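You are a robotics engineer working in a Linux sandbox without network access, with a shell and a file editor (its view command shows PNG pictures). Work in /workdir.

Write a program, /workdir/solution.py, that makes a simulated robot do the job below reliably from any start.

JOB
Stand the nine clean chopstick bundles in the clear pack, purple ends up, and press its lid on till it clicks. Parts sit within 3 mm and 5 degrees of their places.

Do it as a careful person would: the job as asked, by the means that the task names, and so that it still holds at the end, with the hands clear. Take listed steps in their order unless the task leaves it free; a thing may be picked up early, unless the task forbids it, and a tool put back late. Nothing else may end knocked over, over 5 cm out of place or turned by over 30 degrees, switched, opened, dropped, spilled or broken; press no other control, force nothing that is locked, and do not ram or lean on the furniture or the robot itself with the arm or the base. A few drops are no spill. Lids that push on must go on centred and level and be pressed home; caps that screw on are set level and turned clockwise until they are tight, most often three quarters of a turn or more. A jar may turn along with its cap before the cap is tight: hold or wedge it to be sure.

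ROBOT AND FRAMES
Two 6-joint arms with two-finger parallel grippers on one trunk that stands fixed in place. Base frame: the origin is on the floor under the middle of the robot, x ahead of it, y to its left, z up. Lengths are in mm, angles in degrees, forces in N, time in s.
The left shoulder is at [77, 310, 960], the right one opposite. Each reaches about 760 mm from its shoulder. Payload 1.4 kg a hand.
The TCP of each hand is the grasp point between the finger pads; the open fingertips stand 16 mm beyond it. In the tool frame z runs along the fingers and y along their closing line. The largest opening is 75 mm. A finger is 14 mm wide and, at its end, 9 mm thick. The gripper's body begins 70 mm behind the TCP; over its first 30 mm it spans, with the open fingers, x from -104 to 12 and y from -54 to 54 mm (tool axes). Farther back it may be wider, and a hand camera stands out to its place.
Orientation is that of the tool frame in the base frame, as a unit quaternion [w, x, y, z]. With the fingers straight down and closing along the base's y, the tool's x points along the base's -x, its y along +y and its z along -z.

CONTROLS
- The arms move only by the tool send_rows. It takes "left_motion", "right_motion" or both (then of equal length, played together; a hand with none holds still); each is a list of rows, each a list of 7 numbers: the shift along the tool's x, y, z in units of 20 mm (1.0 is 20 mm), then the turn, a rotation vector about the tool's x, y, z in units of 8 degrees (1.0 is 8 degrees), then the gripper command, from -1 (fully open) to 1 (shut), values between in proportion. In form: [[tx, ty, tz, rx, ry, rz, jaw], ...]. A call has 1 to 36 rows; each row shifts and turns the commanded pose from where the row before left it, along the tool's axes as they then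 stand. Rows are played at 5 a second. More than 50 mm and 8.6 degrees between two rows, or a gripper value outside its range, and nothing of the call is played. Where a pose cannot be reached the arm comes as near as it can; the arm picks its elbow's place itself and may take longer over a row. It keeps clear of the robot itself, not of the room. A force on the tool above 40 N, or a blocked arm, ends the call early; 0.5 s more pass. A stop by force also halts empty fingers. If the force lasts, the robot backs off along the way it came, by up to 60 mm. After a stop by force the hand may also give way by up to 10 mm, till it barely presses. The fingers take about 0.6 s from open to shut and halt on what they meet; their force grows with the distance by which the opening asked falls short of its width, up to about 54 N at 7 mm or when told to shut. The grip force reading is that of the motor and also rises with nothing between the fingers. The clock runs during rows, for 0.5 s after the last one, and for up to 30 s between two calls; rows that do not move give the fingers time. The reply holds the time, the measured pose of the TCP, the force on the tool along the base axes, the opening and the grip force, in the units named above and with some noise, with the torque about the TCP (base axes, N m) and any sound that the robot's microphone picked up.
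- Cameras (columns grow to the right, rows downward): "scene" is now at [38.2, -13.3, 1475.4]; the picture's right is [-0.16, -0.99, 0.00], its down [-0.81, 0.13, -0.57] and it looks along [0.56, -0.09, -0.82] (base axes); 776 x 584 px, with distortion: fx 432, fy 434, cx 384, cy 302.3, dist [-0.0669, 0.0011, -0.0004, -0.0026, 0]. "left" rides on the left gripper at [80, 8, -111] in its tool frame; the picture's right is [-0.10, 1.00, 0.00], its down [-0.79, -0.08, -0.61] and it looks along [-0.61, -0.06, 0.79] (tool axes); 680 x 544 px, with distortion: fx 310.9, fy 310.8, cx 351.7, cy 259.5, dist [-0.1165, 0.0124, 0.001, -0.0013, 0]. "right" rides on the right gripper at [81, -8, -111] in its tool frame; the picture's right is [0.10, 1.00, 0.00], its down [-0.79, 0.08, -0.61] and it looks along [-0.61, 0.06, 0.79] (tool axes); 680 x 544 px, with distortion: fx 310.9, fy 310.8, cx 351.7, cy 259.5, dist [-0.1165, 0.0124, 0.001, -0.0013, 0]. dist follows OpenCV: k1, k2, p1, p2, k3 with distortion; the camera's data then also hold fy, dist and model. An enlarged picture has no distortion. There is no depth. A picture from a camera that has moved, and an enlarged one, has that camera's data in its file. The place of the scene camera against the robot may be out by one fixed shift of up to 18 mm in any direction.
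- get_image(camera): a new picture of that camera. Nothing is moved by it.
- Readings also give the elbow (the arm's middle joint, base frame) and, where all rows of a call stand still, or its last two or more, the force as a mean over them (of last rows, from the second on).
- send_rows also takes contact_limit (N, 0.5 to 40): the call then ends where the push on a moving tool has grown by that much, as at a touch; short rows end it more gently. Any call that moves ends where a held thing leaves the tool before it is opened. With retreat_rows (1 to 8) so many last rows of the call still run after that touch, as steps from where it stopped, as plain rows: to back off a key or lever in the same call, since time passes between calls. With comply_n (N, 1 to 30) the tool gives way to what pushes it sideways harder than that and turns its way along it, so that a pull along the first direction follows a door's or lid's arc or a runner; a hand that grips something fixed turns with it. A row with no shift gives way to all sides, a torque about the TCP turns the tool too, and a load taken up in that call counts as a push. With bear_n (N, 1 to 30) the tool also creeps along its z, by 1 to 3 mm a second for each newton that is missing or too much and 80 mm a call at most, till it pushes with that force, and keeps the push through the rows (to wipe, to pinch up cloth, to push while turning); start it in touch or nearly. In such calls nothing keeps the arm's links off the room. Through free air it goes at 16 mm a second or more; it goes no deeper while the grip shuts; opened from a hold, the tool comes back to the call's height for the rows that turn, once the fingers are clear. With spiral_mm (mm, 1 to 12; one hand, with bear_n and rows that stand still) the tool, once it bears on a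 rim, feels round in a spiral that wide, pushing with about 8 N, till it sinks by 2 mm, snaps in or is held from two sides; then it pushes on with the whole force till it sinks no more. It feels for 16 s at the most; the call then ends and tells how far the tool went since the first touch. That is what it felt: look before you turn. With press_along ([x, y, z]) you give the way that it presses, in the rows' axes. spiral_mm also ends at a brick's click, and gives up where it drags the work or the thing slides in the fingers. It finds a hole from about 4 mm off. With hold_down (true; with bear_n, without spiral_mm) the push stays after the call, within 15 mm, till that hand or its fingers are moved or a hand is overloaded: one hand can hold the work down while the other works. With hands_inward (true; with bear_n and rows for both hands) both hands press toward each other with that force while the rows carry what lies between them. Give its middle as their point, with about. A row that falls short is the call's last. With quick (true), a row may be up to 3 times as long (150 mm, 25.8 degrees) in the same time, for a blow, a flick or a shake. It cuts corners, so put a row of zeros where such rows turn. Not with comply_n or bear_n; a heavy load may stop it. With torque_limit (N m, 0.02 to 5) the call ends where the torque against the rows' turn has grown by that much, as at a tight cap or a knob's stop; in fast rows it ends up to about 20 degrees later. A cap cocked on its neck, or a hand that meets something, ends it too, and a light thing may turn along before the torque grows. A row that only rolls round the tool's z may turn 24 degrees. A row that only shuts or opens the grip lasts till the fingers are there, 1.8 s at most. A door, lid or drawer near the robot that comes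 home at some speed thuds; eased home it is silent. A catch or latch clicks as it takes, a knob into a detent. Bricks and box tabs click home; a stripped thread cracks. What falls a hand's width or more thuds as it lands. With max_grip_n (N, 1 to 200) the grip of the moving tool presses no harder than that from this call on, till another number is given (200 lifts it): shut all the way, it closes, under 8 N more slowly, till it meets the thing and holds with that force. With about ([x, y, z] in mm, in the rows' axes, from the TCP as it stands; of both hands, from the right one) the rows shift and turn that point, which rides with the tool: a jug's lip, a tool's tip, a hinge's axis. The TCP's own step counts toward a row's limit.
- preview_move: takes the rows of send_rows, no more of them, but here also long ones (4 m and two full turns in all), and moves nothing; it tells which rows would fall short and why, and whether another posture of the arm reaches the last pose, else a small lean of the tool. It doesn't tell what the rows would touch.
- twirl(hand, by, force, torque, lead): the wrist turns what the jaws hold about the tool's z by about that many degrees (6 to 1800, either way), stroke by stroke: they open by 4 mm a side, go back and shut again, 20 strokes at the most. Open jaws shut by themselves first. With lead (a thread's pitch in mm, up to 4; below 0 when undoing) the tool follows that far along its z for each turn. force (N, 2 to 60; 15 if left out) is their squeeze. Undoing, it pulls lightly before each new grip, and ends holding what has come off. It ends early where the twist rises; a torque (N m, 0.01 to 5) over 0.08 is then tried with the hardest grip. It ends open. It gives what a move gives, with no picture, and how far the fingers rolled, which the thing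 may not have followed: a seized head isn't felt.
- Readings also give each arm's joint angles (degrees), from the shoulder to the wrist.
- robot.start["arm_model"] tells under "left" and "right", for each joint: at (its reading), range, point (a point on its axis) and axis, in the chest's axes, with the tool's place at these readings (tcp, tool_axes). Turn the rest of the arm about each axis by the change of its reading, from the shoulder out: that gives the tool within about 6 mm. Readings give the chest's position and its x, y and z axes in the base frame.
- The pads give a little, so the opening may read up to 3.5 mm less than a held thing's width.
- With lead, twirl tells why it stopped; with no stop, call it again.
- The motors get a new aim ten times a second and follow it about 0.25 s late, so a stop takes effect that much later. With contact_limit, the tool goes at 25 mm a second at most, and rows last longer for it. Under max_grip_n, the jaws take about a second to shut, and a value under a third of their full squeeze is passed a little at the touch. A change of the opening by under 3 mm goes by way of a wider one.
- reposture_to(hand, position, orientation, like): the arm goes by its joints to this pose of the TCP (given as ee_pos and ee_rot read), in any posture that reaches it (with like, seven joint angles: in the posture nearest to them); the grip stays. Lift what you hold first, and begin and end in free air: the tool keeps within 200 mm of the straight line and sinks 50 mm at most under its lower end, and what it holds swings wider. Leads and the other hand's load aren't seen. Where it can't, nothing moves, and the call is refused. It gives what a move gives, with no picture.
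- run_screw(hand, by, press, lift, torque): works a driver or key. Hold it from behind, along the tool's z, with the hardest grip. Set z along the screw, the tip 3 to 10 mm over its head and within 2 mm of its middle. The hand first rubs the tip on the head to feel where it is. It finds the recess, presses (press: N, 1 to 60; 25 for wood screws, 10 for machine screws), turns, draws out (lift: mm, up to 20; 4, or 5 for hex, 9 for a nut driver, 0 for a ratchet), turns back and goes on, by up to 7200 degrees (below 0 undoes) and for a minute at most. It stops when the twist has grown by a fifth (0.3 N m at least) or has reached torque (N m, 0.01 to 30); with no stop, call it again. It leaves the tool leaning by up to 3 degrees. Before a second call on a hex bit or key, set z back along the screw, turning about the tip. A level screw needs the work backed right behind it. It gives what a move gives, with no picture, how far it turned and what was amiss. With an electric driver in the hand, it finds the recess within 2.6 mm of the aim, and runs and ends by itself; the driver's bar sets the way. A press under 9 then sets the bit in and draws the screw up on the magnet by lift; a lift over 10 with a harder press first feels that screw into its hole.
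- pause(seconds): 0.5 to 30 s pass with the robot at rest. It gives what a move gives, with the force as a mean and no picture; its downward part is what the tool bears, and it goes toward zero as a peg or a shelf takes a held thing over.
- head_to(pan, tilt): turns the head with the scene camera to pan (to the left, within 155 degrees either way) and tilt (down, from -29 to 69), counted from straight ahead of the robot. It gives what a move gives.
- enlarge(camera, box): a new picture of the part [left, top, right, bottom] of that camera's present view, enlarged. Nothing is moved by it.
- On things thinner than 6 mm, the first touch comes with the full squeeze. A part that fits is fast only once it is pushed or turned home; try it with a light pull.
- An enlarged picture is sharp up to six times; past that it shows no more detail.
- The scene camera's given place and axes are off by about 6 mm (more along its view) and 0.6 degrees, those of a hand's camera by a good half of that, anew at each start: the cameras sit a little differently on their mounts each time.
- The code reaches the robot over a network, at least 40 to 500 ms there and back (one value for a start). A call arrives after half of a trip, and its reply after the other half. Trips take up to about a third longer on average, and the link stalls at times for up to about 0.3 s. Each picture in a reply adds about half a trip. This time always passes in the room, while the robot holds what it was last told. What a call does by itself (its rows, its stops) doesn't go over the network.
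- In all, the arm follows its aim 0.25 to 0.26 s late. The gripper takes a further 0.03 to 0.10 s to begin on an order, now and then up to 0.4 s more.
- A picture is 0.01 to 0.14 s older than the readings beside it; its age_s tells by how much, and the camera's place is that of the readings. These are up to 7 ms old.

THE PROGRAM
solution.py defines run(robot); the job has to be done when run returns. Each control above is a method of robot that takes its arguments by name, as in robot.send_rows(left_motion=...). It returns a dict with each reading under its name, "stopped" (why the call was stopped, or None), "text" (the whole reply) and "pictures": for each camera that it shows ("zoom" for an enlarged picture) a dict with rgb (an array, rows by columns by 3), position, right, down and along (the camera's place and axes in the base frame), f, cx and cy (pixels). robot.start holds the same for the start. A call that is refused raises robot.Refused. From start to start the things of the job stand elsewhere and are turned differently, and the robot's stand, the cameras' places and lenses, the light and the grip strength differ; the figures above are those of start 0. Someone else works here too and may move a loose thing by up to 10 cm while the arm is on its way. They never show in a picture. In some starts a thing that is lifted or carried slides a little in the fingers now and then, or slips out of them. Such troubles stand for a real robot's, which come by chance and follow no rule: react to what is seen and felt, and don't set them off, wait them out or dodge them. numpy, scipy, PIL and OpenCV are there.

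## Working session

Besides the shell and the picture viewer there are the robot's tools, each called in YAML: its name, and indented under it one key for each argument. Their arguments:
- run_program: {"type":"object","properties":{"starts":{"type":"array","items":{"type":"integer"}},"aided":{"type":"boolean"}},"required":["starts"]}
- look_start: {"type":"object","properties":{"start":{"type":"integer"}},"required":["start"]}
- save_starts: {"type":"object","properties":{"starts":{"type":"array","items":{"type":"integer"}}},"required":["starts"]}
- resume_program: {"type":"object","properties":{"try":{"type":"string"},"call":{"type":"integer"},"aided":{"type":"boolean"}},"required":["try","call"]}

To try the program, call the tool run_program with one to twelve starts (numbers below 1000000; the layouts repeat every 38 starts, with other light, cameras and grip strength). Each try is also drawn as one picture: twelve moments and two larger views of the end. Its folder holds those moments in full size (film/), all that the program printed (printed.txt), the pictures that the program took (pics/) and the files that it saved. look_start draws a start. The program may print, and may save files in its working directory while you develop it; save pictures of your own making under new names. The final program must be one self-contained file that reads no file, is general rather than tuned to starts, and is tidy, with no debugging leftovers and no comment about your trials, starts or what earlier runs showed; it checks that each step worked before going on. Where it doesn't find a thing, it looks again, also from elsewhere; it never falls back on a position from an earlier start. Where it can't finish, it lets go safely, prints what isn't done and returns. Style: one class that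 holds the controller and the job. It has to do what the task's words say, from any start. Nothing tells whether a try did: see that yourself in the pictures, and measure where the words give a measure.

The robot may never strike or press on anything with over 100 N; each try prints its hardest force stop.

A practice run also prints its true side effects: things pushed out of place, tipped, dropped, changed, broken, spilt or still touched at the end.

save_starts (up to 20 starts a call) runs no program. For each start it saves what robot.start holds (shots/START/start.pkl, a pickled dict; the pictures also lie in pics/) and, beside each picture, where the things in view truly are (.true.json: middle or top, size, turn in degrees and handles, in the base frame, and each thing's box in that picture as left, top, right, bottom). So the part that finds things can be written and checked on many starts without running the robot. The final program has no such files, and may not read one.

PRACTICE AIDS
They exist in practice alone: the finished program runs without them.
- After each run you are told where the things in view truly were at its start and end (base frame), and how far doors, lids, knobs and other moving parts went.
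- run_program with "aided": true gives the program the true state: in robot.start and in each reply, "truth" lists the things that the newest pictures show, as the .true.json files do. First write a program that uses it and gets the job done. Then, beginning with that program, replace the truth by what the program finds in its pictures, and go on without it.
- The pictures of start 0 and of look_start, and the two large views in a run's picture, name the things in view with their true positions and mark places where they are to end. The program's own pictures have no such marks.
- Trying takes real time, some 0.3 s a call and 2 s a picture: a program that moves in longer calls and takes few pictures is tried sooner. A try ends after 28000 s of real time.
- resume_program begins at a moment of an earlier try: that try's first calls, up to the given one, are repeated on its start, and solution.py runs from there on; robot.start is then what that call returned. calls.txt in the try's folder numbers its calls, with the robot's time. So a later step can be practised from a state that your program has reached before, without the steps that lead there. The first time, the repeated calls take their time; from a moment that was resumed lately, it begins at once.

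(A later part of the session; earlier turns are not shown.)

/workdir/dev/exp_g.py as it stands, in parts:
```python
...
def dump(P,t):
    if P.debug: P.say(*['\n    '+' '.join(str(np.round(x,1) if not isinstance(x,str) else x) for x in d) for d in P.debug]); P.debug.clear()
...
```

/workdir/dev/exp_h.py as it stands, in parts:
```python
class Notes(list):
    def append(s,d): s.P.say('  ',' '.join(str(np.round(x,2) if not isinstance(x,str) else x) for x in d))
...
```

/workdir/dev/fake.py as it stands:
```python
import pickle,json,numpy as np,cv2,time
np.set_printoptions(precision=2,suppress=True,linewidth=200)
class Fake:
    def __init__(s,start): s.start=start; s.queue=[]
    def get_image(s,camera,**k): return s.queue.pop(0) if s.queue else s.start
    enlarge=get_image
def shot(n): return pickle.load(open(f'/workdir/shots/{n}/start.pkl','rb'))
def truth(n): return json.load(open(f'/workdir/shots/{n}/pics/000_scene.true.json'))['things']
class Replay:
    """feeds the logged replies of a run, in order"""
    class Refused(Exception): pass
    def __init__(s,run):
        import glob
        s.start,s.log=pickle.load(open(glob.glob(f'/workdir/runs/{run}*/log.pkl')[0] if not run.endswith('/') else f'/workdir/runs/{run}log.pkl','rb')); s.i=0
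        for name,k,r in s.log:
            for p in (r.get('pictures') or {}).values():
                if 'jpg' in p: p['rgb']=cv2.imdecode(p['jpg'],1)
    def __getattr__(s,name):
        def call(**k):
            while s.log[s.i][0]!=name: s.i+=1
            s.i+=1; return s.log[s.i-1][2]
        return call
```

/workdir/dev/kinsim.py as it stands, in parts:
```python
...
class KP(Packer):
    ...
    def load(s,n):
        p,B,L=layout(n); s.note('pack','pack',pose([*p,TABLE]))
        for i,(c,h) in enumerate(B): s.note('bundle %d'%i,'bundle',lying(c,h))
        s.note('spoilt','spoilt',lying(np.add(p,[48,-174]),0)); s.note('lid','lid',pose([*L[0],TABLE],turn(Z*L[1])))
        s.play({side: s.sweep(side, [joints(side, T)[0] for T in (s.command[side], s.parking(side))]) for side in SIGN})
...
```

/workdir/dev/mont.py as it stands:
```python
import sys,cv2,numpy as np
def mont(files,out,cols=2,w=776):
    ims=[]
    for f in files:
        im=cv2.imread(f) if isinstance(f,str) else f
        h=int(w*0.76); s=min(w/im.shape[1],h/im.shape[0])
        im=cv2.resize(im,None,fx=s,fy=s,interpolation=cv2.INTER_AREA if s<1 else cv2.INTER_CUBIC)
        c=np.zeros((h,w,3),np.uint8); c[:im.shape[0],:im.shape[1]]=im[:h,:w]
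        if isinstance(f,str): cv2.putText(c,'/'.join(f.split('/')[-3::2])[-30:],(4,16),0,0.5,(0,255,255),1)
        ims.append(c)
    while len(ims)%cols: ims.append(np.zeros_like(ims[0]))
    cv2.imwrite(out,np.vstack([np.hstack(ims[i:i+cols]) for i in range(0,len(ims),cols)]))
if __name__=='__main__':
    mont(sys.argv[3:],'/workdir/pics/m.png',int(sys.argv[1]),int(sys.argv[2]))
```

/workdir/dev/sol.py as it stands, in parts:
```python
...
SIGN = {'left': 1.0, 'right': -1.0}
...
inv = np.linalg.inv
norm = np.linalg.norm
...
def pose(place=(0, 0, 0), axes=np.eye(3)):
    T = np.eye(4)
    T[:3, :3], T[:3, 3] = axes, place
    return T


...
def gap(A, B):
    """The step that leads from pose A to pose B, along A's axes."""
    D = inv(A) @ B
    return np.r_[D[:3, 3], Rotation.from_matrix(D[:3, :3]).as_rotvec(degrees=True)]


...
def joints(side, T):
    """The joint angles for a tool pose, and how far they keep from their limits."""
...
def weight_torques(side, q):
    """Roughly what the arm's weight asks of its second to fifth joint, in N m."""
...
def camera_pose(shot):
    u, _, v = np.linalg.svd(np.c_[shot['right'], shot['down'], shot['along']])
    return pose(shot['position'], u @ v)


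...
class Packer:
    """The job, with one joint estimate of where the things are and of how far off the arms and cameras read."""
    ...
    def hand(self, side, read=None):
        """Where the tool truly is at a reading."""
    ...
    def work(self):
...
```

```bash
cd /workdir; for d in runs/021_*; do echo $d; grep -E 'TROUBLE|seat' $d/notes.txt | cut -c1-150; done
```

```text
runs/021_start39
117    TROUBLE a bundle is not where it was
127    TROUBLE a bundle is not where it was
145    TROUBLE a move was stopped: stopped in row 9 (right hand): the arm was blocked; the commanded pose is now the measured one
417    TROUBLE a bundle is not where it was
426    TROUBLE a bundle is not where it was
435    TROUBLE a bundle is not where it was
444    TROUBLE a bundle is not where it was
453    TROUBLE a bundle is not where it was
runs/021_start43
658    TROUBLE a move was stopped: stopped in row 3 (left hand): the arm was blocked; the commanded pose is now the measured one
672    TROUBLE a move was stopped: stopped in row 3 (left hand): the arm was blocked; the commanded pose is now the measured one
686    TROUBLE a move was stopped: stopped in row 3 (left hand): the arm was blocked; the commanded pose is now the measured one
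700    TROUBLE a move was stopped: stopped in row 3 (left hand): the arm was blocked; the commanded pose is now the measured one
715    TROUBLE a move was stopped: stopped in row 3 (left hand): the arm was blocked; the commanded pose is now the measured one
732    TROUBLE a move was stopped: stopped in row 3 (left hand): the arm was blocked; the commanded pose is now the measured one
748    TROUBLE a move was stopped: stopped in row 3 (left hand): the arm was blocked; the commanded pose is now the measured one
764    TROUBLE a move was stopped: stopped in row 3 (left hand): the arm was blocked; the commanded pose is now the measured one
runs/021_start46
420    TROUBLE the lid is not where it was
430    TROUBLE the lid is not where it was
440    TROUBLE the lid is not where it was
450    TROUBLE the lid is not where it was
460    TROUBLE the lid is not where it was
470    TROUBLE the lid is not where it was
480    TROUBLE the lid is not where it was
490    TROUBLE the lid is not where it was
runs/021_start49
469    seat [ 0.5  0.2 -0.4 -0.   0.  -0.2]
runs/021_start53
81    TROUBLE the bundle is not seen in the hand
runs/021_start57
424    TROUBLE the lid is not seen in the hand
425    TROUBLE a move was stopped: stopped in row 1 (left hand): the held thing left the tool; the commanded pose is now the measured one
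428    TROUBLE the lid is not seen in the hand
431    TROUBLE the lid is not seen in the hand
434    TROUBLE the lid is not seen in the hand
437    TROUBLE the lid is not seen in the hand
440    TROUBLE the lid is not seen in the hand
443    TROUBLE the lid is not seen in the hand
runs/021_start62
189    TROUBLE a move was stopped: stopped in row 17 (left hand): the held thing left the tool; the commanded pose is now the measured one
407    TROUBLE no clean bundle is found
413    TROUBLE no clean bundle is found
419    TROUBLE no clean bundle is found
425    TROUBLE no clean bundle is found
431    TROUBLE no clean bundle is found
437    TROUBLE no clean bundle is found
443    TROUBLE no clean bundle is found
runs/021_start66
79    TROUBLE a bundle is not where it was
173    TROUBLE a bundle is not where it was
315    TROUBLE a bundle is not where it was
467    TROUBLE no clean bundle is found
473    TROUBLE no clean bundle is found
479    TROUBLE no clean bundle is found
485    TROUBLE no clean bundle is found
491    TROUBLE no clean bundle is found
```

```bash
cd /workdir; cat dev/calls.py; python3 - <<'E'
import pickle,numpy as np
np.set_printoptions(precision=0,suppress=True,linewidth=200)
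for run,n in (('015_start0',79),('021_start53',82),('021_start57',425),('021_start62',189)):
    s,log=pickle.load(open(f'runs/{run}/log.pkl','rb'))
    print(run)
    for i in range(n-9,n):
        name,k,r=log[i]
        if name=='send_rows':
            side='left' if 'left_motion' in k else 'right'
            print(' ',i+1,r['time'],side,len(k[side+'_motion']),np.array(r[side+'_ee_pos']),r['left_gripper_width'],r['right_gripper_width'],r.get('heard'),(r['stopped'] or '')[:60])
        else: print(' ',i+1,name,r.get('heard'))
E
```

```text
from fake import *
from sol import *
import sys
st,log=pickle.load(open(f'../runs/{sys.argv[1]}/log.pkl','rb'))
a,b=int(sys.argv[2]),int(sys.argv[3]) if len(sys.argv)>3 else None
for i,(n,k,r) in list(enumerate(log,1))[a:b]:
    if n in('get_image','enlarge'): print(i,n,k); continue
    sides=[s for s in SIGN if s+'_motion' in k] or list(SIGN); o=[]
    for s in sides:
        T=pose(r[s+'_ee_pos'],Rotation.from_quat(np.roll(r[s+'_ee_rot'],-1)).as_matrix())
        o+=[s[0],len(k.get(s+'_motion',[])),np.round(T[:3,3],1).tolist(),'q',joints(s,T)[0].round().astype(int).tolist(),'w',r[s+'_gripper_width'],'F',r[s+'_wrist_force']]
    x={a:b for a,b in k.items() if 'motion' not in a}
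    ex=[l for l in r['text'].split('\n') if not l.startswith(('left_','right_','chest','head','time','left joints','right joints'))]
    print(i,'%.0fs'%r['time'],*o,x or '',*ex)
015_start0
  71 enlarge None
  72 155.8 right 12 [ 469. -175.  823.] 44.8 37.2 None 
  73 get_image None
  74 157.9 right 4 [ 478. -173.  793.] 44.8 37.2 None 
  75 158.7 right 1 [ 475. -174.  786.] 44.8 37.2 None 
  76 160.1 right 4 [ 474. -175.  762.] 44.8 37.2 None 
  77 161.5 right 3 [ 473. -175.  760.] 44.8 24.7 None 
  78 162.7 right 3 [ 469. -178.  808.] 44.8 24.7 None 
  79 170.3 right 18 [ 557. -154. 1112.] 44.8 0.1 thud stopped in row 12 (right hand): the held thing left the tool
021_start53
  74 158.3 left 1 [ 363.   56. 1282.] 60.1 25.1 None 
  75 159.8 left 3 [ 364.   56. 1283.] 23.9 25.1 None 
  76 161.3 right 3 [ 425.  -15. 1148.] 23.9 54.9 None 
  77 162.6 right 3 [ 385.  -50. 1164.] 23.9 54.9 None 
  78 166.8 right 17 [ 244. -476. 1028.] 23.9 54.9 None 
  79 168.9 left 7 [ 446.   -7. 1155.] 0.1 54.9 thud 
  80 enlarge None
  81 get_image None
  82 172.5 left 19 [ 447.   -6. 1155.] 0.1 54.9 None stopped in row 1 (left hand): the held thing left the tool; 
021_start57
  417 967.5 left 3 [561. -55. 936.] 35.7 55.0 None 
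  418 969.9 left 8 [559. -53. 907.] 35.7 55.0 None 
  419 971.6 left 4 [558. -52. 895.] 35.7 55.0 None 
  420 973.2 left 3 [558. -52. 894.] 3.1 55.0 None 
  421 975.1 left 5 [554. -50. 917.] 3.1 55.0 None 
  422 978.9 left 13 [ 394.   75. 1173.] 3.6 55.0 None 
  423 get_image None
  424 enlarge None
  425 983.2 left 1 [ 394.   75. 1173.] 0.2 55.0 None stopped in row 1 (left hand): the held thing left the tool; 
021_start62
  181 378.6 left 34 [ 372.    8. 1216.] 59.6 25.2 None 
  182 get_image None
  183 381.8 left 5 [ 415.   21. 1254.] 59.6 25.2 None 
  184 382.6 left 1 [ 418.   15. 1246.] 59.6 25.2 None 
  185 384.1 left 3 [ 418.   14. 1247.] 23.7 25.2 None 
  186 385.5 right 3 [ 476.  -72. 1137.] 23.7 55.2 None 
  187 386.7 right 3 [ 468. -119. 1161.] 23.7 55.2 None 
  188 390.4 right 15 [ 251. -493. 1039.] 23.7 55.2 None 
  189 394.8 left 17 [ 462.   23. 1148.] 0.0 55.2 thud stopped in row 17 (left hand): the held thing left the tool;
```

```bash
cd /workdir; ls runs/021_start57/film runs/021_start57/pics | head -30; python3 dev/mont.py 3 640 $(ls runs/021_start53/pics/*_zoom.png | tail -1) $(ls runs/021_start53/film/* | tail -1)  $(ls runs/021_start57/film/* | tail -1) $(ls runs/021_start62/film/* | tail -1) $(ls runs/021_start62/pics/*_zoom.png | tail -3 | head -2)
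```

```text
runs/021_start57/film:
00_0s.png
01_27s.png
02_69s.png
03_100s.png
04_151s.png
05_199s.png
06_304s.png
07_390s.png
08_557s.png
09_697s.png
10_917s.png
11_1004s.png

runs/021_start57/pics:
000_left.json
000_left.png
000_right.json
000_right.png
000_scene.json
000_scene.png
003_scene.json
003_scene.png
004_zoom.json
004_zoom.png
005_scene.json
005_scene.png
006_zoom.json
006_zoom.png
007_zoom.json
```

View /workdir/pics/m.png

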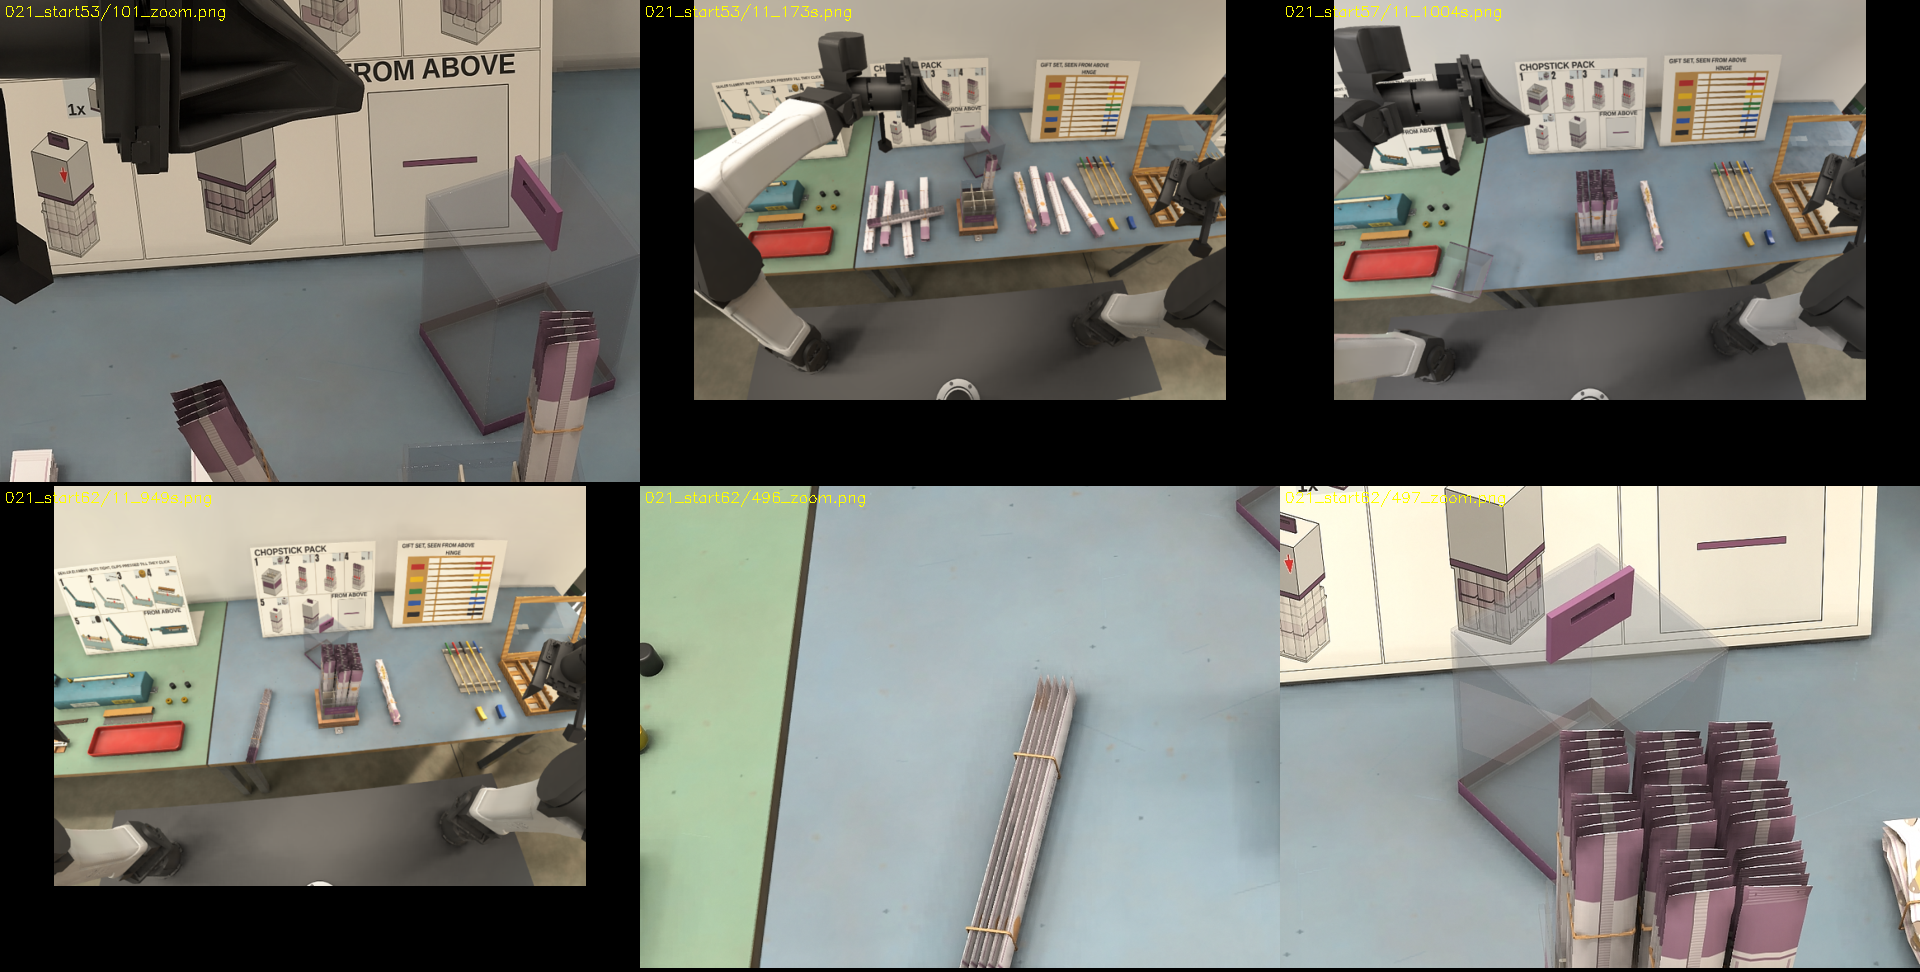

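```bash
cd /workdir; awk '$1>=112 && $1<=160' runs/021_start39/notes.txt | cut -c1-190; awk '$1>=410 && $1<=430' runs/021_start39/notes.txt | cut -c1-190; (cd dev; python3 calls.py 021_start39 134 147 | cut -c1-200); ls runs/021_start39/o_1[1-3]* runs/021_start39/o_41*; awk '$1>=410 && $1<=430' runs/021_start46/notes.txt | cut -c1-190
```

```text
115    stands 0.52 0.11
117 measure ['right'] ck:|1:00|3:003|4:051|5:|6:000|7:|9:|id:001
117    TROUBLE a bundle is not where it was
123 measure ['scene', 'scene', 'scene'] ck:7|0:999|1:999|2:999|3:999|4:999|5:999|6:185|7:999
124 measure ['scene'] lid fa9 ta6 moved [-1.   0.5 -0.   0.   0.   2.2]
125    stands -0.1 0.01
127 measure ['right'] ck:|0:00|1:013|2:001|3:|4:020|5:|7:|id:210
127    TROUBLE a bundle is not where it was
132 measure ['scene', 'scene', 'scene'] ck:8|0:999|1:999|2:999|3:999|4:999|5:999|6:185|7:999
133 measure ['scene'] lid fa9 ta6 moved [-1.   0.4 -0.   0.  -0.   2.2]
134    stands -0.1 0.0
136 measure ['right'] ck:|0:09|1:901|2:959|3:|4:000|5:|7:|id:042
144    meet 15 [ 320.  -20. 1072.   47.  -83.  -37.]
145    TROUBLE a move was stopped: stopped in row 9 (right hand): the arm was blocked; the commanded pose is now the measured one
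145    meet 14 [ 315.    6. 1107.   43.  -91.  -29.]
149 measure ['left', 'scene'] bundle 2 ba8 cu9 moved [ 0.2 -0.4 -4.7  0.1  0.4  0. ]
157 measure ['left', 'scene'] bundle 2 ba8 bo9 cu8 fo9 moved [-0.6 -4.8 -4.5 -2.5  0.3 -0.1]
411    deep [ 0.   0.2 46.8]
415    stands 0.66 0.08
417 measure ['right'] ck:|7:000|id:01
417    TROUBLE a bundle is not where it was
422 measure ['scene', 'scene', 'scene'] ck:3|0:999|1:185
423 measure ['scene'] lid fa9 ta6 moved [-0.7  2.4 -0.   0.1  0.  -3.8]
424    stands 0.1 0.1
426 measure ['right'] ck:|0:000|id:00
426    TROUBLE a bundle is not where it was
135 318s r 27 [400.8, 7.3, 823.7] q [39, 70, 32, 85, -1, 40] w 38.1 F [-1.4, -1.7, -1.2] 
136 get_image {'camera': 'right'}
137 320s r 4 [402.3, 10.7, 792.5] q [39, 72, 34, 80, 0, 40] w 38.1 F [-0.5, -0.1, 0.8] 
138 321s r 1 [404.1, 12.3, 789.2] q [39, 72, 35, 79, 0, 40] w 38.1 F [-1.2, -0.5, 0.5] 
139 322s r 1 [402.0, 10.5, 780.8] q [39, 74, 34, 80, 0, 40] w 38.1 F [0.8, 0.0, 0.6] 
140 323s r 1 [399.9, 9.5, 780.4] q [39, 72, 37, 78, 0, 40] w 38.1 F [-0.5, -0.2, -0.4] 
141 324s r 3 [405.0, 13.0, 769.8] q [39, 75, 35, 77, 0, 40] w 38.1 F [-2.1, -1.8, 0.5] 
142 325s r 1 [402.4, 11.8, 759.0] q [39, 75, 37, 75, 0, 40] w 38.1 F [-0.7, -0.4, -0.1] 
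143 326s r 3 [402.4, 11.3, 758.8] q [39, 74, 38, 75, 0, 40] w 25.1 F [0.2, -1.7, 0.4] 
144 328s r 3 [392.1, 2.9, 795.0] q [39, 77, 26, 88, 0, 40] w 25.1 F [0.1, 0.2, -1.1] 
145 336s r 9 [298.2, -38.4, 1057.1] q [25, 7, 95, 58, 48, 31] w 25.1 F [-1.2, -0.1, -0.5]  stops so far: 1 stopped in row 9 (right hand): the arm was blocked; the commanded pose is now the measured on
146 343s r 2 [291.5, -14.6, 1099.9] q [32, 9, 79, 68, 36, 34] w 25.3 F [-0.7, -0.9, -1.3]  stops so far: 1
147 enlarge {'camera': 'scene', 'box': [293, 300, 442, 412]}
runs/021_start39/o_117.jpg
runs/021_start39/o_121.jpg
runs/021_start39/o_122.jpg
runs/021_start39/o_123.jpg
runs/021_start39/o_124.jpg
runs/021_start39/o_127.jpg
runs/021_start39/o_130.jpg
runs/021_start39/o_131.jpg
runs/021_start39/o_132.jpg
runs/021_start39/o_133.jpg
runs/021_start39/o_136.jpg
runs/021_start39/o_417.jpg
410    foot [  1.7  -1.6 115.9]
412    deep [ 1.  -0.1 46.2]
416    stands 0.4 -0.03
418 measure ['left'] lid fa9 ne9 ta5 moved [-0.7  1.3  0.  -0.  -0.   0.2]
418 measure ['left'] lid fa9 ne9 ta4 moved [ 1.5  2.3  0.  -0.1 -0.   7.3]
418 measure ['left'] lid ta6 moved [-0.  -5.6  0.   0.  -0.  -0.4]
420 measure ['left'] lid ta0 moved [-0.  -0.6 -0.   0.   0.  -0.4]
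420    TROUBLE the lid is not where it was
425 measure ['scene', 'scene', 'scene'] ck:1|0:195
426 measure ['scene'] lid fa9 ne5 ta7 moved [-2.9  3.6 -0.  -0.2 -0.1 -4.8]
428 measure ['left'] lid fa9 ne9 ta4 moved [-1.1  1.4  0.  -0.   0.   0.1]
428 measure ['left'] lid fa9 ne9 ta4 moved [ 1.4  2.5  0.  -0.1 -0.   7.3]
428 measure ['left'] lid ta6 moved [ 0.6 -6.4  0.   0.  -0.  -0.2]
430 measure ['left'] lid ta1 moved [-0.  -1.  -0.   0.   0.  -0.5]
430    TROUBLE the lid is not where it was
```

```bash
cd /workdir; head -12 runs/021_start39/notes.txt | cut -c1-200; R=runs/021_start39; python3 dev/mont.py 3 640 $R/o_117.jpg $R/o_136.jpg $R/o_417.jpg runs/021_start46/o_418.jpg runs/021_start46/o_420.jpg $(ls $R/o_01* | head -3 | tail -1); ls $R/o_0[01]*
```

```text
4 measure ['scene'] pack gr9 moved [ 1.6 -1.4 -0.  -0.  -0.   0.2]
8 measure ['scene', 'scene', 'scene'] ck:9|0:899|1:999|2:999|3:999|4:999|5:999|6:999|7:999|8:185|9:999
9 measure ['scene'] lid fa9 ta6 moved [-1.2  0.2 -0.  -0.  -0.  -4.1]
11 measure ['left'] ck:9|0:799|1:099|2:99|3:999|4:199|5:9|6:899|7:5|9:9|id:983
13 measure ['left'] ck:9|0:499|1:999|2:5|3:99|4:999|5:|6:|7:|9:|id:991
16 measure ['right'] ck:9|0:|1:|2:899|3:|4:89|5:99|6:9|7:999|9:99|id:981
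18 measure ['right'] ck:9|0:|1:|2:699|3:|4:|5:799|6:|7:998|9:|id:99
21 measure ['right'] ck:|0:99|1:809|2:|3:|4:09|5:|6:|7:|9:|id:985
28    meet 25 [ 398.   -0. 1221.   60. -116.   48.]
32 measure ['left', 'scene'] bundle 0 ba9 cu9 to9 moved [-3.5  1.4 -3.  -0.   0.3  0. ]
37    meet 17 [ 401.    5. 1178.    4.  164.   15.]
41 measure ['right', 'scene'] bundle 0 ba8 cu9 to9 moved [ 0.8 -0.5 -1.4  0.5  0.1  0.2]
runs/021_start39/o_004.jpg
runs/021_start39/o_006.jpg
runs/021_start39/o_007.jpg
runs/021_start39/o_008.jpg
runs/021_start39/o_009.jpg
runs/021_start39/o_011.jpg
runs/021_start39/o_013.jpg
runs/021_start39/o_016.jpg
runs/021_start39/o_018.jpg
```

View /workdir/pics/m.png

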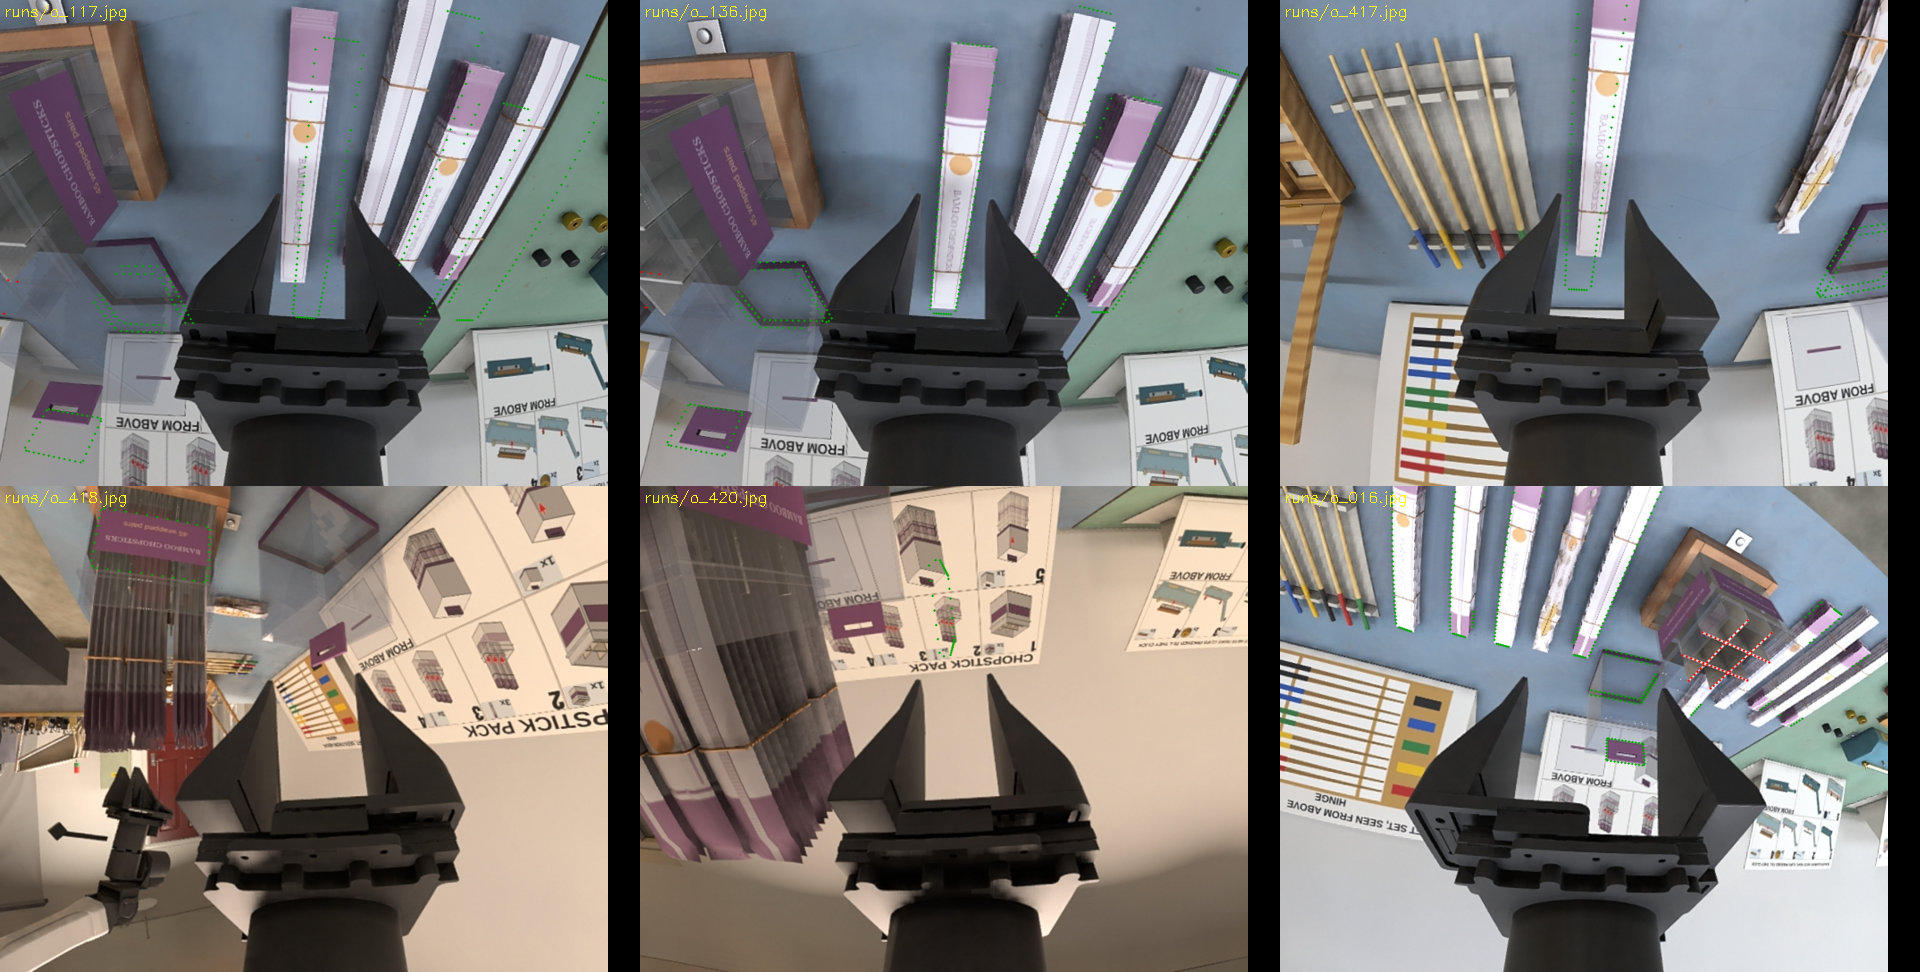

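```bash
cd /workdir/dev; python3 calls.py 021_start39 8 30 | cut -c1-170;  python3 calls.py 021_start39 114 118 | cut -c1-170; python3 calls.py 021_start39 124 128 | cut -c1-170; python3 calls.py 021_start39 414 418 | cut -c1-170; grep -h age_s ../runs/021_start39/pics/*right.json | head -0; awk '$1>=21 && $1<=116' ../runs/021_start39/notes.txt | grep -E "measure" | cut -c1-150
```

```text
9 enlarge {'camera': 'scene', 'box': [339, 167, 527, 309]}
10 24s l 14 [361.0, 3.9, 993.1] q [-44, 34, 56, 79, 5, -28] w 74.9 F [-1.6, 0.2, 0.2] 
11 get_image {'camera': 'left'}
12 29s l 9 [374.1, 86.7, 965.7] q [-30, 13, 93, 54, -18, 36] w 74.9 F [0.2, -0.4, 1.4] 
13 get_image {'camera': 'left'}
14 35s l 16 [264.0, 476.7, 1028.3] q [42, -7, 100, 69, -3, 6] w 74.9 F [0.6, -0.5, -0.4] 
15 37s r 8 [363.5, -296.2, 986.6] q [1, 6, 96, 67, 3, -14] w 74.9 F [-1.3, 0.1, -1.7] 
16 get_image {'camera': 'right'}
17 43s r 9 [369.9, -381.3, 957.3] q [-20, 16, 90, 79, 24, -89] w 74.9 F [-0.3, 0.7, -0.3] 
18 get_image {'camera': 'right'}
19 49s r 16 [259.7, -465.4, 1022.5] q [-39, -4, 98, 73, 1, -4] w 74.9 F [0.5, 0.1, 0.0] 
20 58s r 23 [508.8, -47.6, 805.9] q [31, 53, 67, 40, -11, 20] w 37.9 F [-1.3, -0.3, -0.6] 
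21 get_image {'camera': 'right'}
22 60s r 4 [517.3, -49.7, 773.9] q [30, 58, 65, 38, -10, 20] w 37.9 F [-1.8, -0.4, 0.0] 
23 60s r 1 [522.8, -45.8, 774.7] q [30, 58, 65, 36, -11, 20] w 37.9 F [-1.1, 0.8, 0.6] 
24 61s r 1 [520.5, -47.9, 772.8] q [30, 58, 66, 36, -11, 20] w 37.9 F [1.6, 0.2, -0.1] 
25 62s r 1 [518.2, -50.1, 771.6] q [30, 58, 66, 36, -11, 20] w 37.9 F [0.7, 0.5, 0.0] 
26 63s r 4 [516.6, -49.0, 749.3] q [31, 60, 67, 34, -11, 20] w 37.9 F [-0.5, -0.2, -0.7] 
27 65s r 3 [517.1, -48.7, 749.3] q [31, 60, 67, 33, -11, 20] w 25.0 F [0.0, 0.2, 0.9] 
28 66s r 3 [514.5, -52.5, 789.6] q [30, 57, 64, 41, -11, 20] w 25.0 F [1.5, 0.6, -0.6] 
29 72s r 11 [417.5, -8.8, 1193.6] q [36, 15, 52, 59, 15, -22] w 25.0 F [-0.7, -0.1, -0.9] 
30 enlarge {'camera': 'scene', 'box': [348, 120, 503, 236]}
115 enlarge {'camera': 'scene', 'box': [394, 217, 524, 315]}
116 246s r 24 [399.7, 5.1, 818.7] q [39, 71, 30, 86, -1, 40] w 38.1 F [2.9, 1.9, -0.3] 
117 get_image {'camera': 'right'}
118 256s r 36 [198.2, -648.7, 1006.0] q [-63, 12, 87, 60, -11, -6] w 38.1 F [-0.1, 1.1, 0.1] 
125 enlarge {'camera': 'scene', 'box': [372, 219, 502, 316]}
126 282s r 20 [399.1, 6.1, 820.6] q [39, 71, 31, 86, -1, 40] w 38.1 F [3.2, 1.3, 0.6] 
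127 get_image {'camera': 'right'}
128 291s r 33 [260.7, -464.4, 1022.0] q [-39, -4, 98, 73, 0, -3] w 38.1 F [-0.3, 0.0, -0.5] 
415 enlarge {'camera': 'scene', 'box': [402, 255, 532, 352]}
416 843s r 8 [452.9, -493.1, 835.7] q [-24, 62, 45, 80, 0, -17] w 37.3 F [2.3, -0.7, 0.2]  stops so far: 1
417 get_image {'camera': 'right'}
418 846s r 8 [262.7, -468.9, 1027.5] q [-39, -4, 97, 74, 0, -3] w 37.3 F [0.1, 0.5, 0.0]  stops so far: 1
21 measure ['right'] ck:|0:99|1:809|2:|3:|4:09|5:|6:|7:|9:|id:985
32 measure ['left', 'scene'] bundle 0 ba9 cu9 to9 moved [-3.5  1.4 -3.  -0.   0.3  0. ]
41 measure ['right', 'scene'] bundle 0 ba8 cu9 to9 moved [ 0.8 -0.5 -1.4  0.5  0.1  0.2]
51 measure ['left', 'scene'] bundle 0 ba7 cu8 to9 moved [-1.   0.3 -0.3 -0.2 -0.2 -0. ]
61 measure ['left', 'scene'] bundle 0 ba8 bo9 cu5 fo9 to3 moved [ 0.7 -0.9 -1.7 -0.7 -0.4 -0.1]
80 measure ['right'] ck:9|1:|2:969|3:|4:|5:989|6:|7:999|9:99|id:
89 measure ['left', 'scene'] bundle 2 ba4 cu7 moved [ 0.7  0.  -1.4  0.  -1.2  0. ]
98 measure ['left', 'scene'] bundle 2 ba7 bo9 cu6 fo9 to5 moved [-1.  -1.4  0.1  0.   0.1 -0.1]
```

```bash
cd /workdir/dev; cat > m1.py <<'E'
from fake import *
from sol import *
import glob
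for f in sorted(glob.glob('../runs/021*/log.pkl')):
    st,log=pickle.load(open(f,'rb'))
    rd=lambda r,s: pose(r[s+'_ee_pos'],Rotation.from_quat(np.roll(r[s+'_ee_rot'],-1)).as_matrix())
    lens={s:inv(rd(st,s))@camera_pose(st['pictures'][s]) for s in SIGN}
    out=[]; last=st
    for i,(n,k,r) in enumerate(log,1):
        if n=='send_rows': last=r
        if n=='get_image' and k['camera'] in SIGN:
            s=k['camera']; p=r['pictures'][s]
            d=gap(rd(last,s),camera_pose(p)@inv(lens[s]))
            out.append((i,round(norm(d[:3]),1),round(norm(d[3:]),1),p.get('age_s'),int(joints(s,rd(last,s))[0][2])))
    print(f[8:20],len(out),'median',np.median([o[1] for o in out]),[o for o in out if o[1]>1.5][:12])
E
python3 m1.py; python3 - <<'E'
import pickle
st,log=pickle.load(open('/workdir/runs/021_start39/log.pkl','rb'))
print(log[116][2]['text'][:400]); print({k:v for k,v in log[116][2]['pictures']['right'].items() if k!='jpg'})
E
```

```text
021_start39/ 41 median 1.5 [(51, np.float64(2.4), np.float64(0.2), 0.024, 146), (61, np.float64(2.1), np.float64(0.2), 0.029, 95), (89, np.float64(2.1), np.float64(0.2), 0.043, 120), (98, np.float64(1.9), np.float64(0.2), 0.019, 94), (127, np.float64(2.2), np.float64(0.4), 0.043, 30), (157, np.float64(2.0), np.float64(0.1), 0.049, 93), (208, np.float64(2.1), np.float64(0.2), 0.037, 100), (249, np.float64(2.3), np.float64(0.2), 0.048, 101), (295, np.float64(1.9), np.float64(0.2), 0.042, 99), (309, np.float64(1.8), np.float64(0.2), 0.046, 99), (327, np.float64(2.2), np.float64(0.4), 0.031, 59), (338, np.float64(2.1), np.float64(0.2), 0.04, 129)]
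021_start43/ 45 median 1.8 [(21, np.float64(1.7), np.float64(0.2), 0.071, 76), (30, np.float64(1.7), np.float64(0.1), 0.103, 71), (52, np.float64(2.9), np.float64(0.2), 0.083, 141), (61, np.float64(2.0), np.float64(0.1), 0.096, 87), (88, np.float64(2.6), np.float64(0.2), 0.075, 131), (97, np.float64(2.3), np.float64(0.1), 0.1, 86), (136, np.float64(1.9), np.float64(0.2), 0.073, 47), (147, np.float64(2.2), np.float64(0.2), 0.102, 86), (190, np.float64(2.0), np.float64(0.3), 0.075, 121), (200, np.float64(1.8), np.float64(0.1), 0.087, 94), (215, np.float64(2.1), np.float64(0.1), 0.092, 94), (231, np.float64(1.9), np.float64(0.2), 0.081, 95)]
021_start46/ 52 median 1.3 [(43, np.float64(2.0), np.float64(0.2), 0.092, 128), (52, np.float64(2.2), np.float64(0.1), 0.086, 111), (85, np.float64(1.9), np.float64(0.3), 0.112, 107), (94, np.float64(1.8), np.float64(0.2), 0.09, 109), (133, np.float64(1.8), np.float64(0.1), 0.099, 99), (142, np.float64(2.0), np.float64(0.1), 0.102, 110), (191, np.float64(1.9), np.float64(0.2), 0.106, 116), (223, np.float64(1.8), np.float64(0.1), 0.116, 70), (233, np.float64(1.7), np.float64(0.2), 0.104, 113), (271, np.float64(1.7), np.float64(0.2), 0.117, 119), (281, np.float64(2.0), np.float64(0.1), 0.1, 114), (307, np.float64(1.6), np.float64(0.1), 0.104, 83)]
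021_start49/ 40 median 0.9 [(55, np.float64(1.6), np.float64(0.1), 0.085, 147), (142, np.float64(1.7), np.float64(0.1), 0.079, 139), (193, np.float64(1.6), np.float64(0.1), 0.104, 141), (277, np.float64(1.7), np.float64(0.2), 0.107, 123)]
021_start53/ 10 median 0.6 []
021_start57/ 45 median 1.7 [(43, np.float64(2.6), np.float64(0.1), 0.047, 110), (52, np.float64(2.1), np.float64(0.1), 0.043, 101), (103, np.float64(2.3), np.float64(0.1), 0.02, 101), (130, np.float64(2.0), np.float64(0.3), 0.04, 113), (139, np.float64(2.4), np.float64(0.4), 0.035, 101), (180, np.float64(2.4), np.float64(0.2), 0.031, 130), (188, np.float64(2.0), np.float64(0.0), 0.047, 107), (215, np.float64(2.6), np.float64(0.2), 0.022, 128), (226, np.float64(2.0), np.float64(0.1), 0.045, 108), (265, np.float64(2.5), np.float64(0.2), 0.029, 133), (273, np.float64(2.1), np.float64(0.1), 0.043, 108), (302, np.float64(1.9), np.float64(0.1), 0.042, 83)]
021_start62/ 35 median 1.0 [(83, np.float64(1.8), np.float64(0.1), 0.039, 129), (133, np.float64(2.0), np.float64(0.1), 0.023, 132), (182, np.float64(1.9), np.float64(0.1), 0.031, 122), (210, np.float64(1.8), np.float64(0.3), 0.02, 45), (262, np.float64(1.6), np.float64(0.1), 0.04, 120), (345, np.float64(1.9), np.float64(0.1), 0.045, 122), (373, np.float64(3.0), np.float64(0.4), 0.025, 44)]
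021_start66/ 41 median 1.0 [(225, np.float64(2.3), np.float64(0.3), 0.035, 100), (241, np.float64(1.9), np.float64(0.2), 0.023, 101)]
taken
{'position': array([329.9,   9.5, 937. ]), 'right': array([-0.0841,  0.9922, -0.0916]), 'down': array([0.8428, 0.1198, 0.5248]), 'along': array([ 0.5316, -0.0331, -0.8463]), 'f': 310.9, 'cx': 351.7, 'cy': 259.5, 'fy': 310.8, 'dist': array([-0.1165,  0.0124,  0.001 , -0.0013,  0.    ]), 'model': 'radial', 'age_s': 0.043}
```

```bash
cd /workdir/dev; cat > m2.py <<'E'
# free camera pose for each hand view of the table, in a replay
from fake import *
import sys,copy
from sol import *
from multiprocessing import Pool
class Done(Exception): pass
class R(Packer):
    debug=[]
    def measure(s,views,names,*a,**k):
        if len(views)==1 and views[0]['camera'] in SIGN and len(names)>1:
            side=views[0]['camera']; st,cv=s.state.copy(),s.cover.copy()
            before=s.hand(side)
            s.cover=np.diag(np.full(len(st),1e-4)); i=s.slot[side+' play']; s.cover[i,i]=np.square([10,10,6,2,2,2])
            rs=s.random; s.random=np.random.default_rng(1)
            sh=Packer.measure(s,views,names,(8,5,3,2,2),rough=True); s.random=rs
            q=joints(side,s.read[side])[0]
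            v=[x for d in sh.values() for x in d.values()]
            s.out.append((s.robot.i,side,q,s.read[side].copy(),s.hand(side),gap(before,s.hand(side)),np.mean(v),len(v),np.sqrt(np.diag(s.cover)[i])))
            s.state,s.cover=st,cv
        return Packer.measure(s,views,names,*a,**k)
def go(run):
    P=R(Replay(run+'/')); P.out=[]
    try: P.work()
    except (IndexError,Trouble,KeyError): pass
    return P.out
if __name__=='__main__':
    runs=sys.argv[1:]
    res=Pool(2).map(go,runs)
    pickle.dump(dict(zip(runs,res)),open('m2.pkl','wb'))
    np.set_printoptions(precision=1)
    for run,out in zip(runs,res):
        print(run)
        for i,side,q,rd,H,d,m,n,sd in out:
            print(' ',i,side[0],q.round().astype(int),'dip %3d'%(q[1:4].sum()-90),'tq',weight_torques(side,q).round(2),'resid',d,'fit %.1f/%d'%(m,n),'H-R',gap(rd,H)[3:])
E
export OMP_NUM_THREADS=1 OPENBLAS_NUM_THREADS=1; time python3 m2.py 021_start39 021_start66 | cut -c1-190
```

```text
Setback: the left hand missed.
Setback: the left arm fell short.
Setback: the left arm fell short.
021_start39
  11 l [-44  34  56  79   5 -28] dip  78 tq [ 9.   4.7  0.2 -0. ] resid [ 9.7  1.3 -5.7 -1.5 -2.6  1.2] fit 0.7/24 H-R [-1.8 -1.9  1.3]
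  13 l [-30  13  93  54 -18  36] dip  70 tq [6.8 5.  0.5 0.1] resid [-3.2  1.5 -1.  -0.3 -0.5  0.2] fit 0.8/16 H-R [-2.4  0.5  1.7]
  16 r [  1   6  96  68   3 -14] dip  79 tq [ 5.6  4.8  0.2 -0. ] resid [  7.    4.9 -14.3   1.   -7.8  -1.2] fit 0.8/17 H-R [ 0.8 -7.1 -1.1]
  18 r [-20  16  90  80  24 -89] dip  96 tq [ 6.6  4.4 -0.2 -0.2] resid [ 6.4 -0.8 -0.2  0.1  0.9 -0.2] fit 0.9/12 H-R [ 6.2 -0.6 -3.9]
  21 r [ 31  53  67  40 -11  20] dip  70 tq [11.   4.8  0.5  0.1] resid [12.5 -0.1  0.4  0.2  0.5 -0.4] fit 0.9/10 H-R [-2.8 -6.   0.1]
021_start66
  11 l [-48  22  78  61  11 -31] dip  71 tq [ 7.8  5.   0.4 -0.1] resid [-10.9  -4.   -0.2  -1.3  -1.6  -1.7] fit 0.8/21 H-R [-1.7 -0.8 -1.5]
  13 l [-31  14  93  53 -18  37] dip  70 tq [6.9 5.  0.5 0.1] resid [-4.3  1.9  1.5  0.2  0.4 -0.2] fit 0.8/15 H-R [-1.4  1.6 -1.7]
  16 r [ -2   9  92  68   3 -16] dip  78 tq [ 6.   4.8  0.2 -0. ] resid [-12.9  -5.7   7.5   1.1  -0.4   0.6] fit 0.8/20 H-R [0.9 0.3 0.6]
  18 r [-23  12  92  77  27 -93] dip  90 tq [ 6.1  4.6 -0.  -0.2] resid [-3.8  7.7 -0.8 -0.3 -0.2 -0. ] fit 0.7/15 H-R [-0.2  1.1  0.6]
  21 r [ 39  31 103  14 -20  31] dip  58 tq [8.6 4.7 0.7 0.1] resid [-1.3  0.2 -0.4  0.1 -0.5 -0.3] fit 0.9/11 H-R [ 1.5 -0.5 -0. ]
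real	1m3.779s
user	1m52.342s
sys	0m2.276s
```

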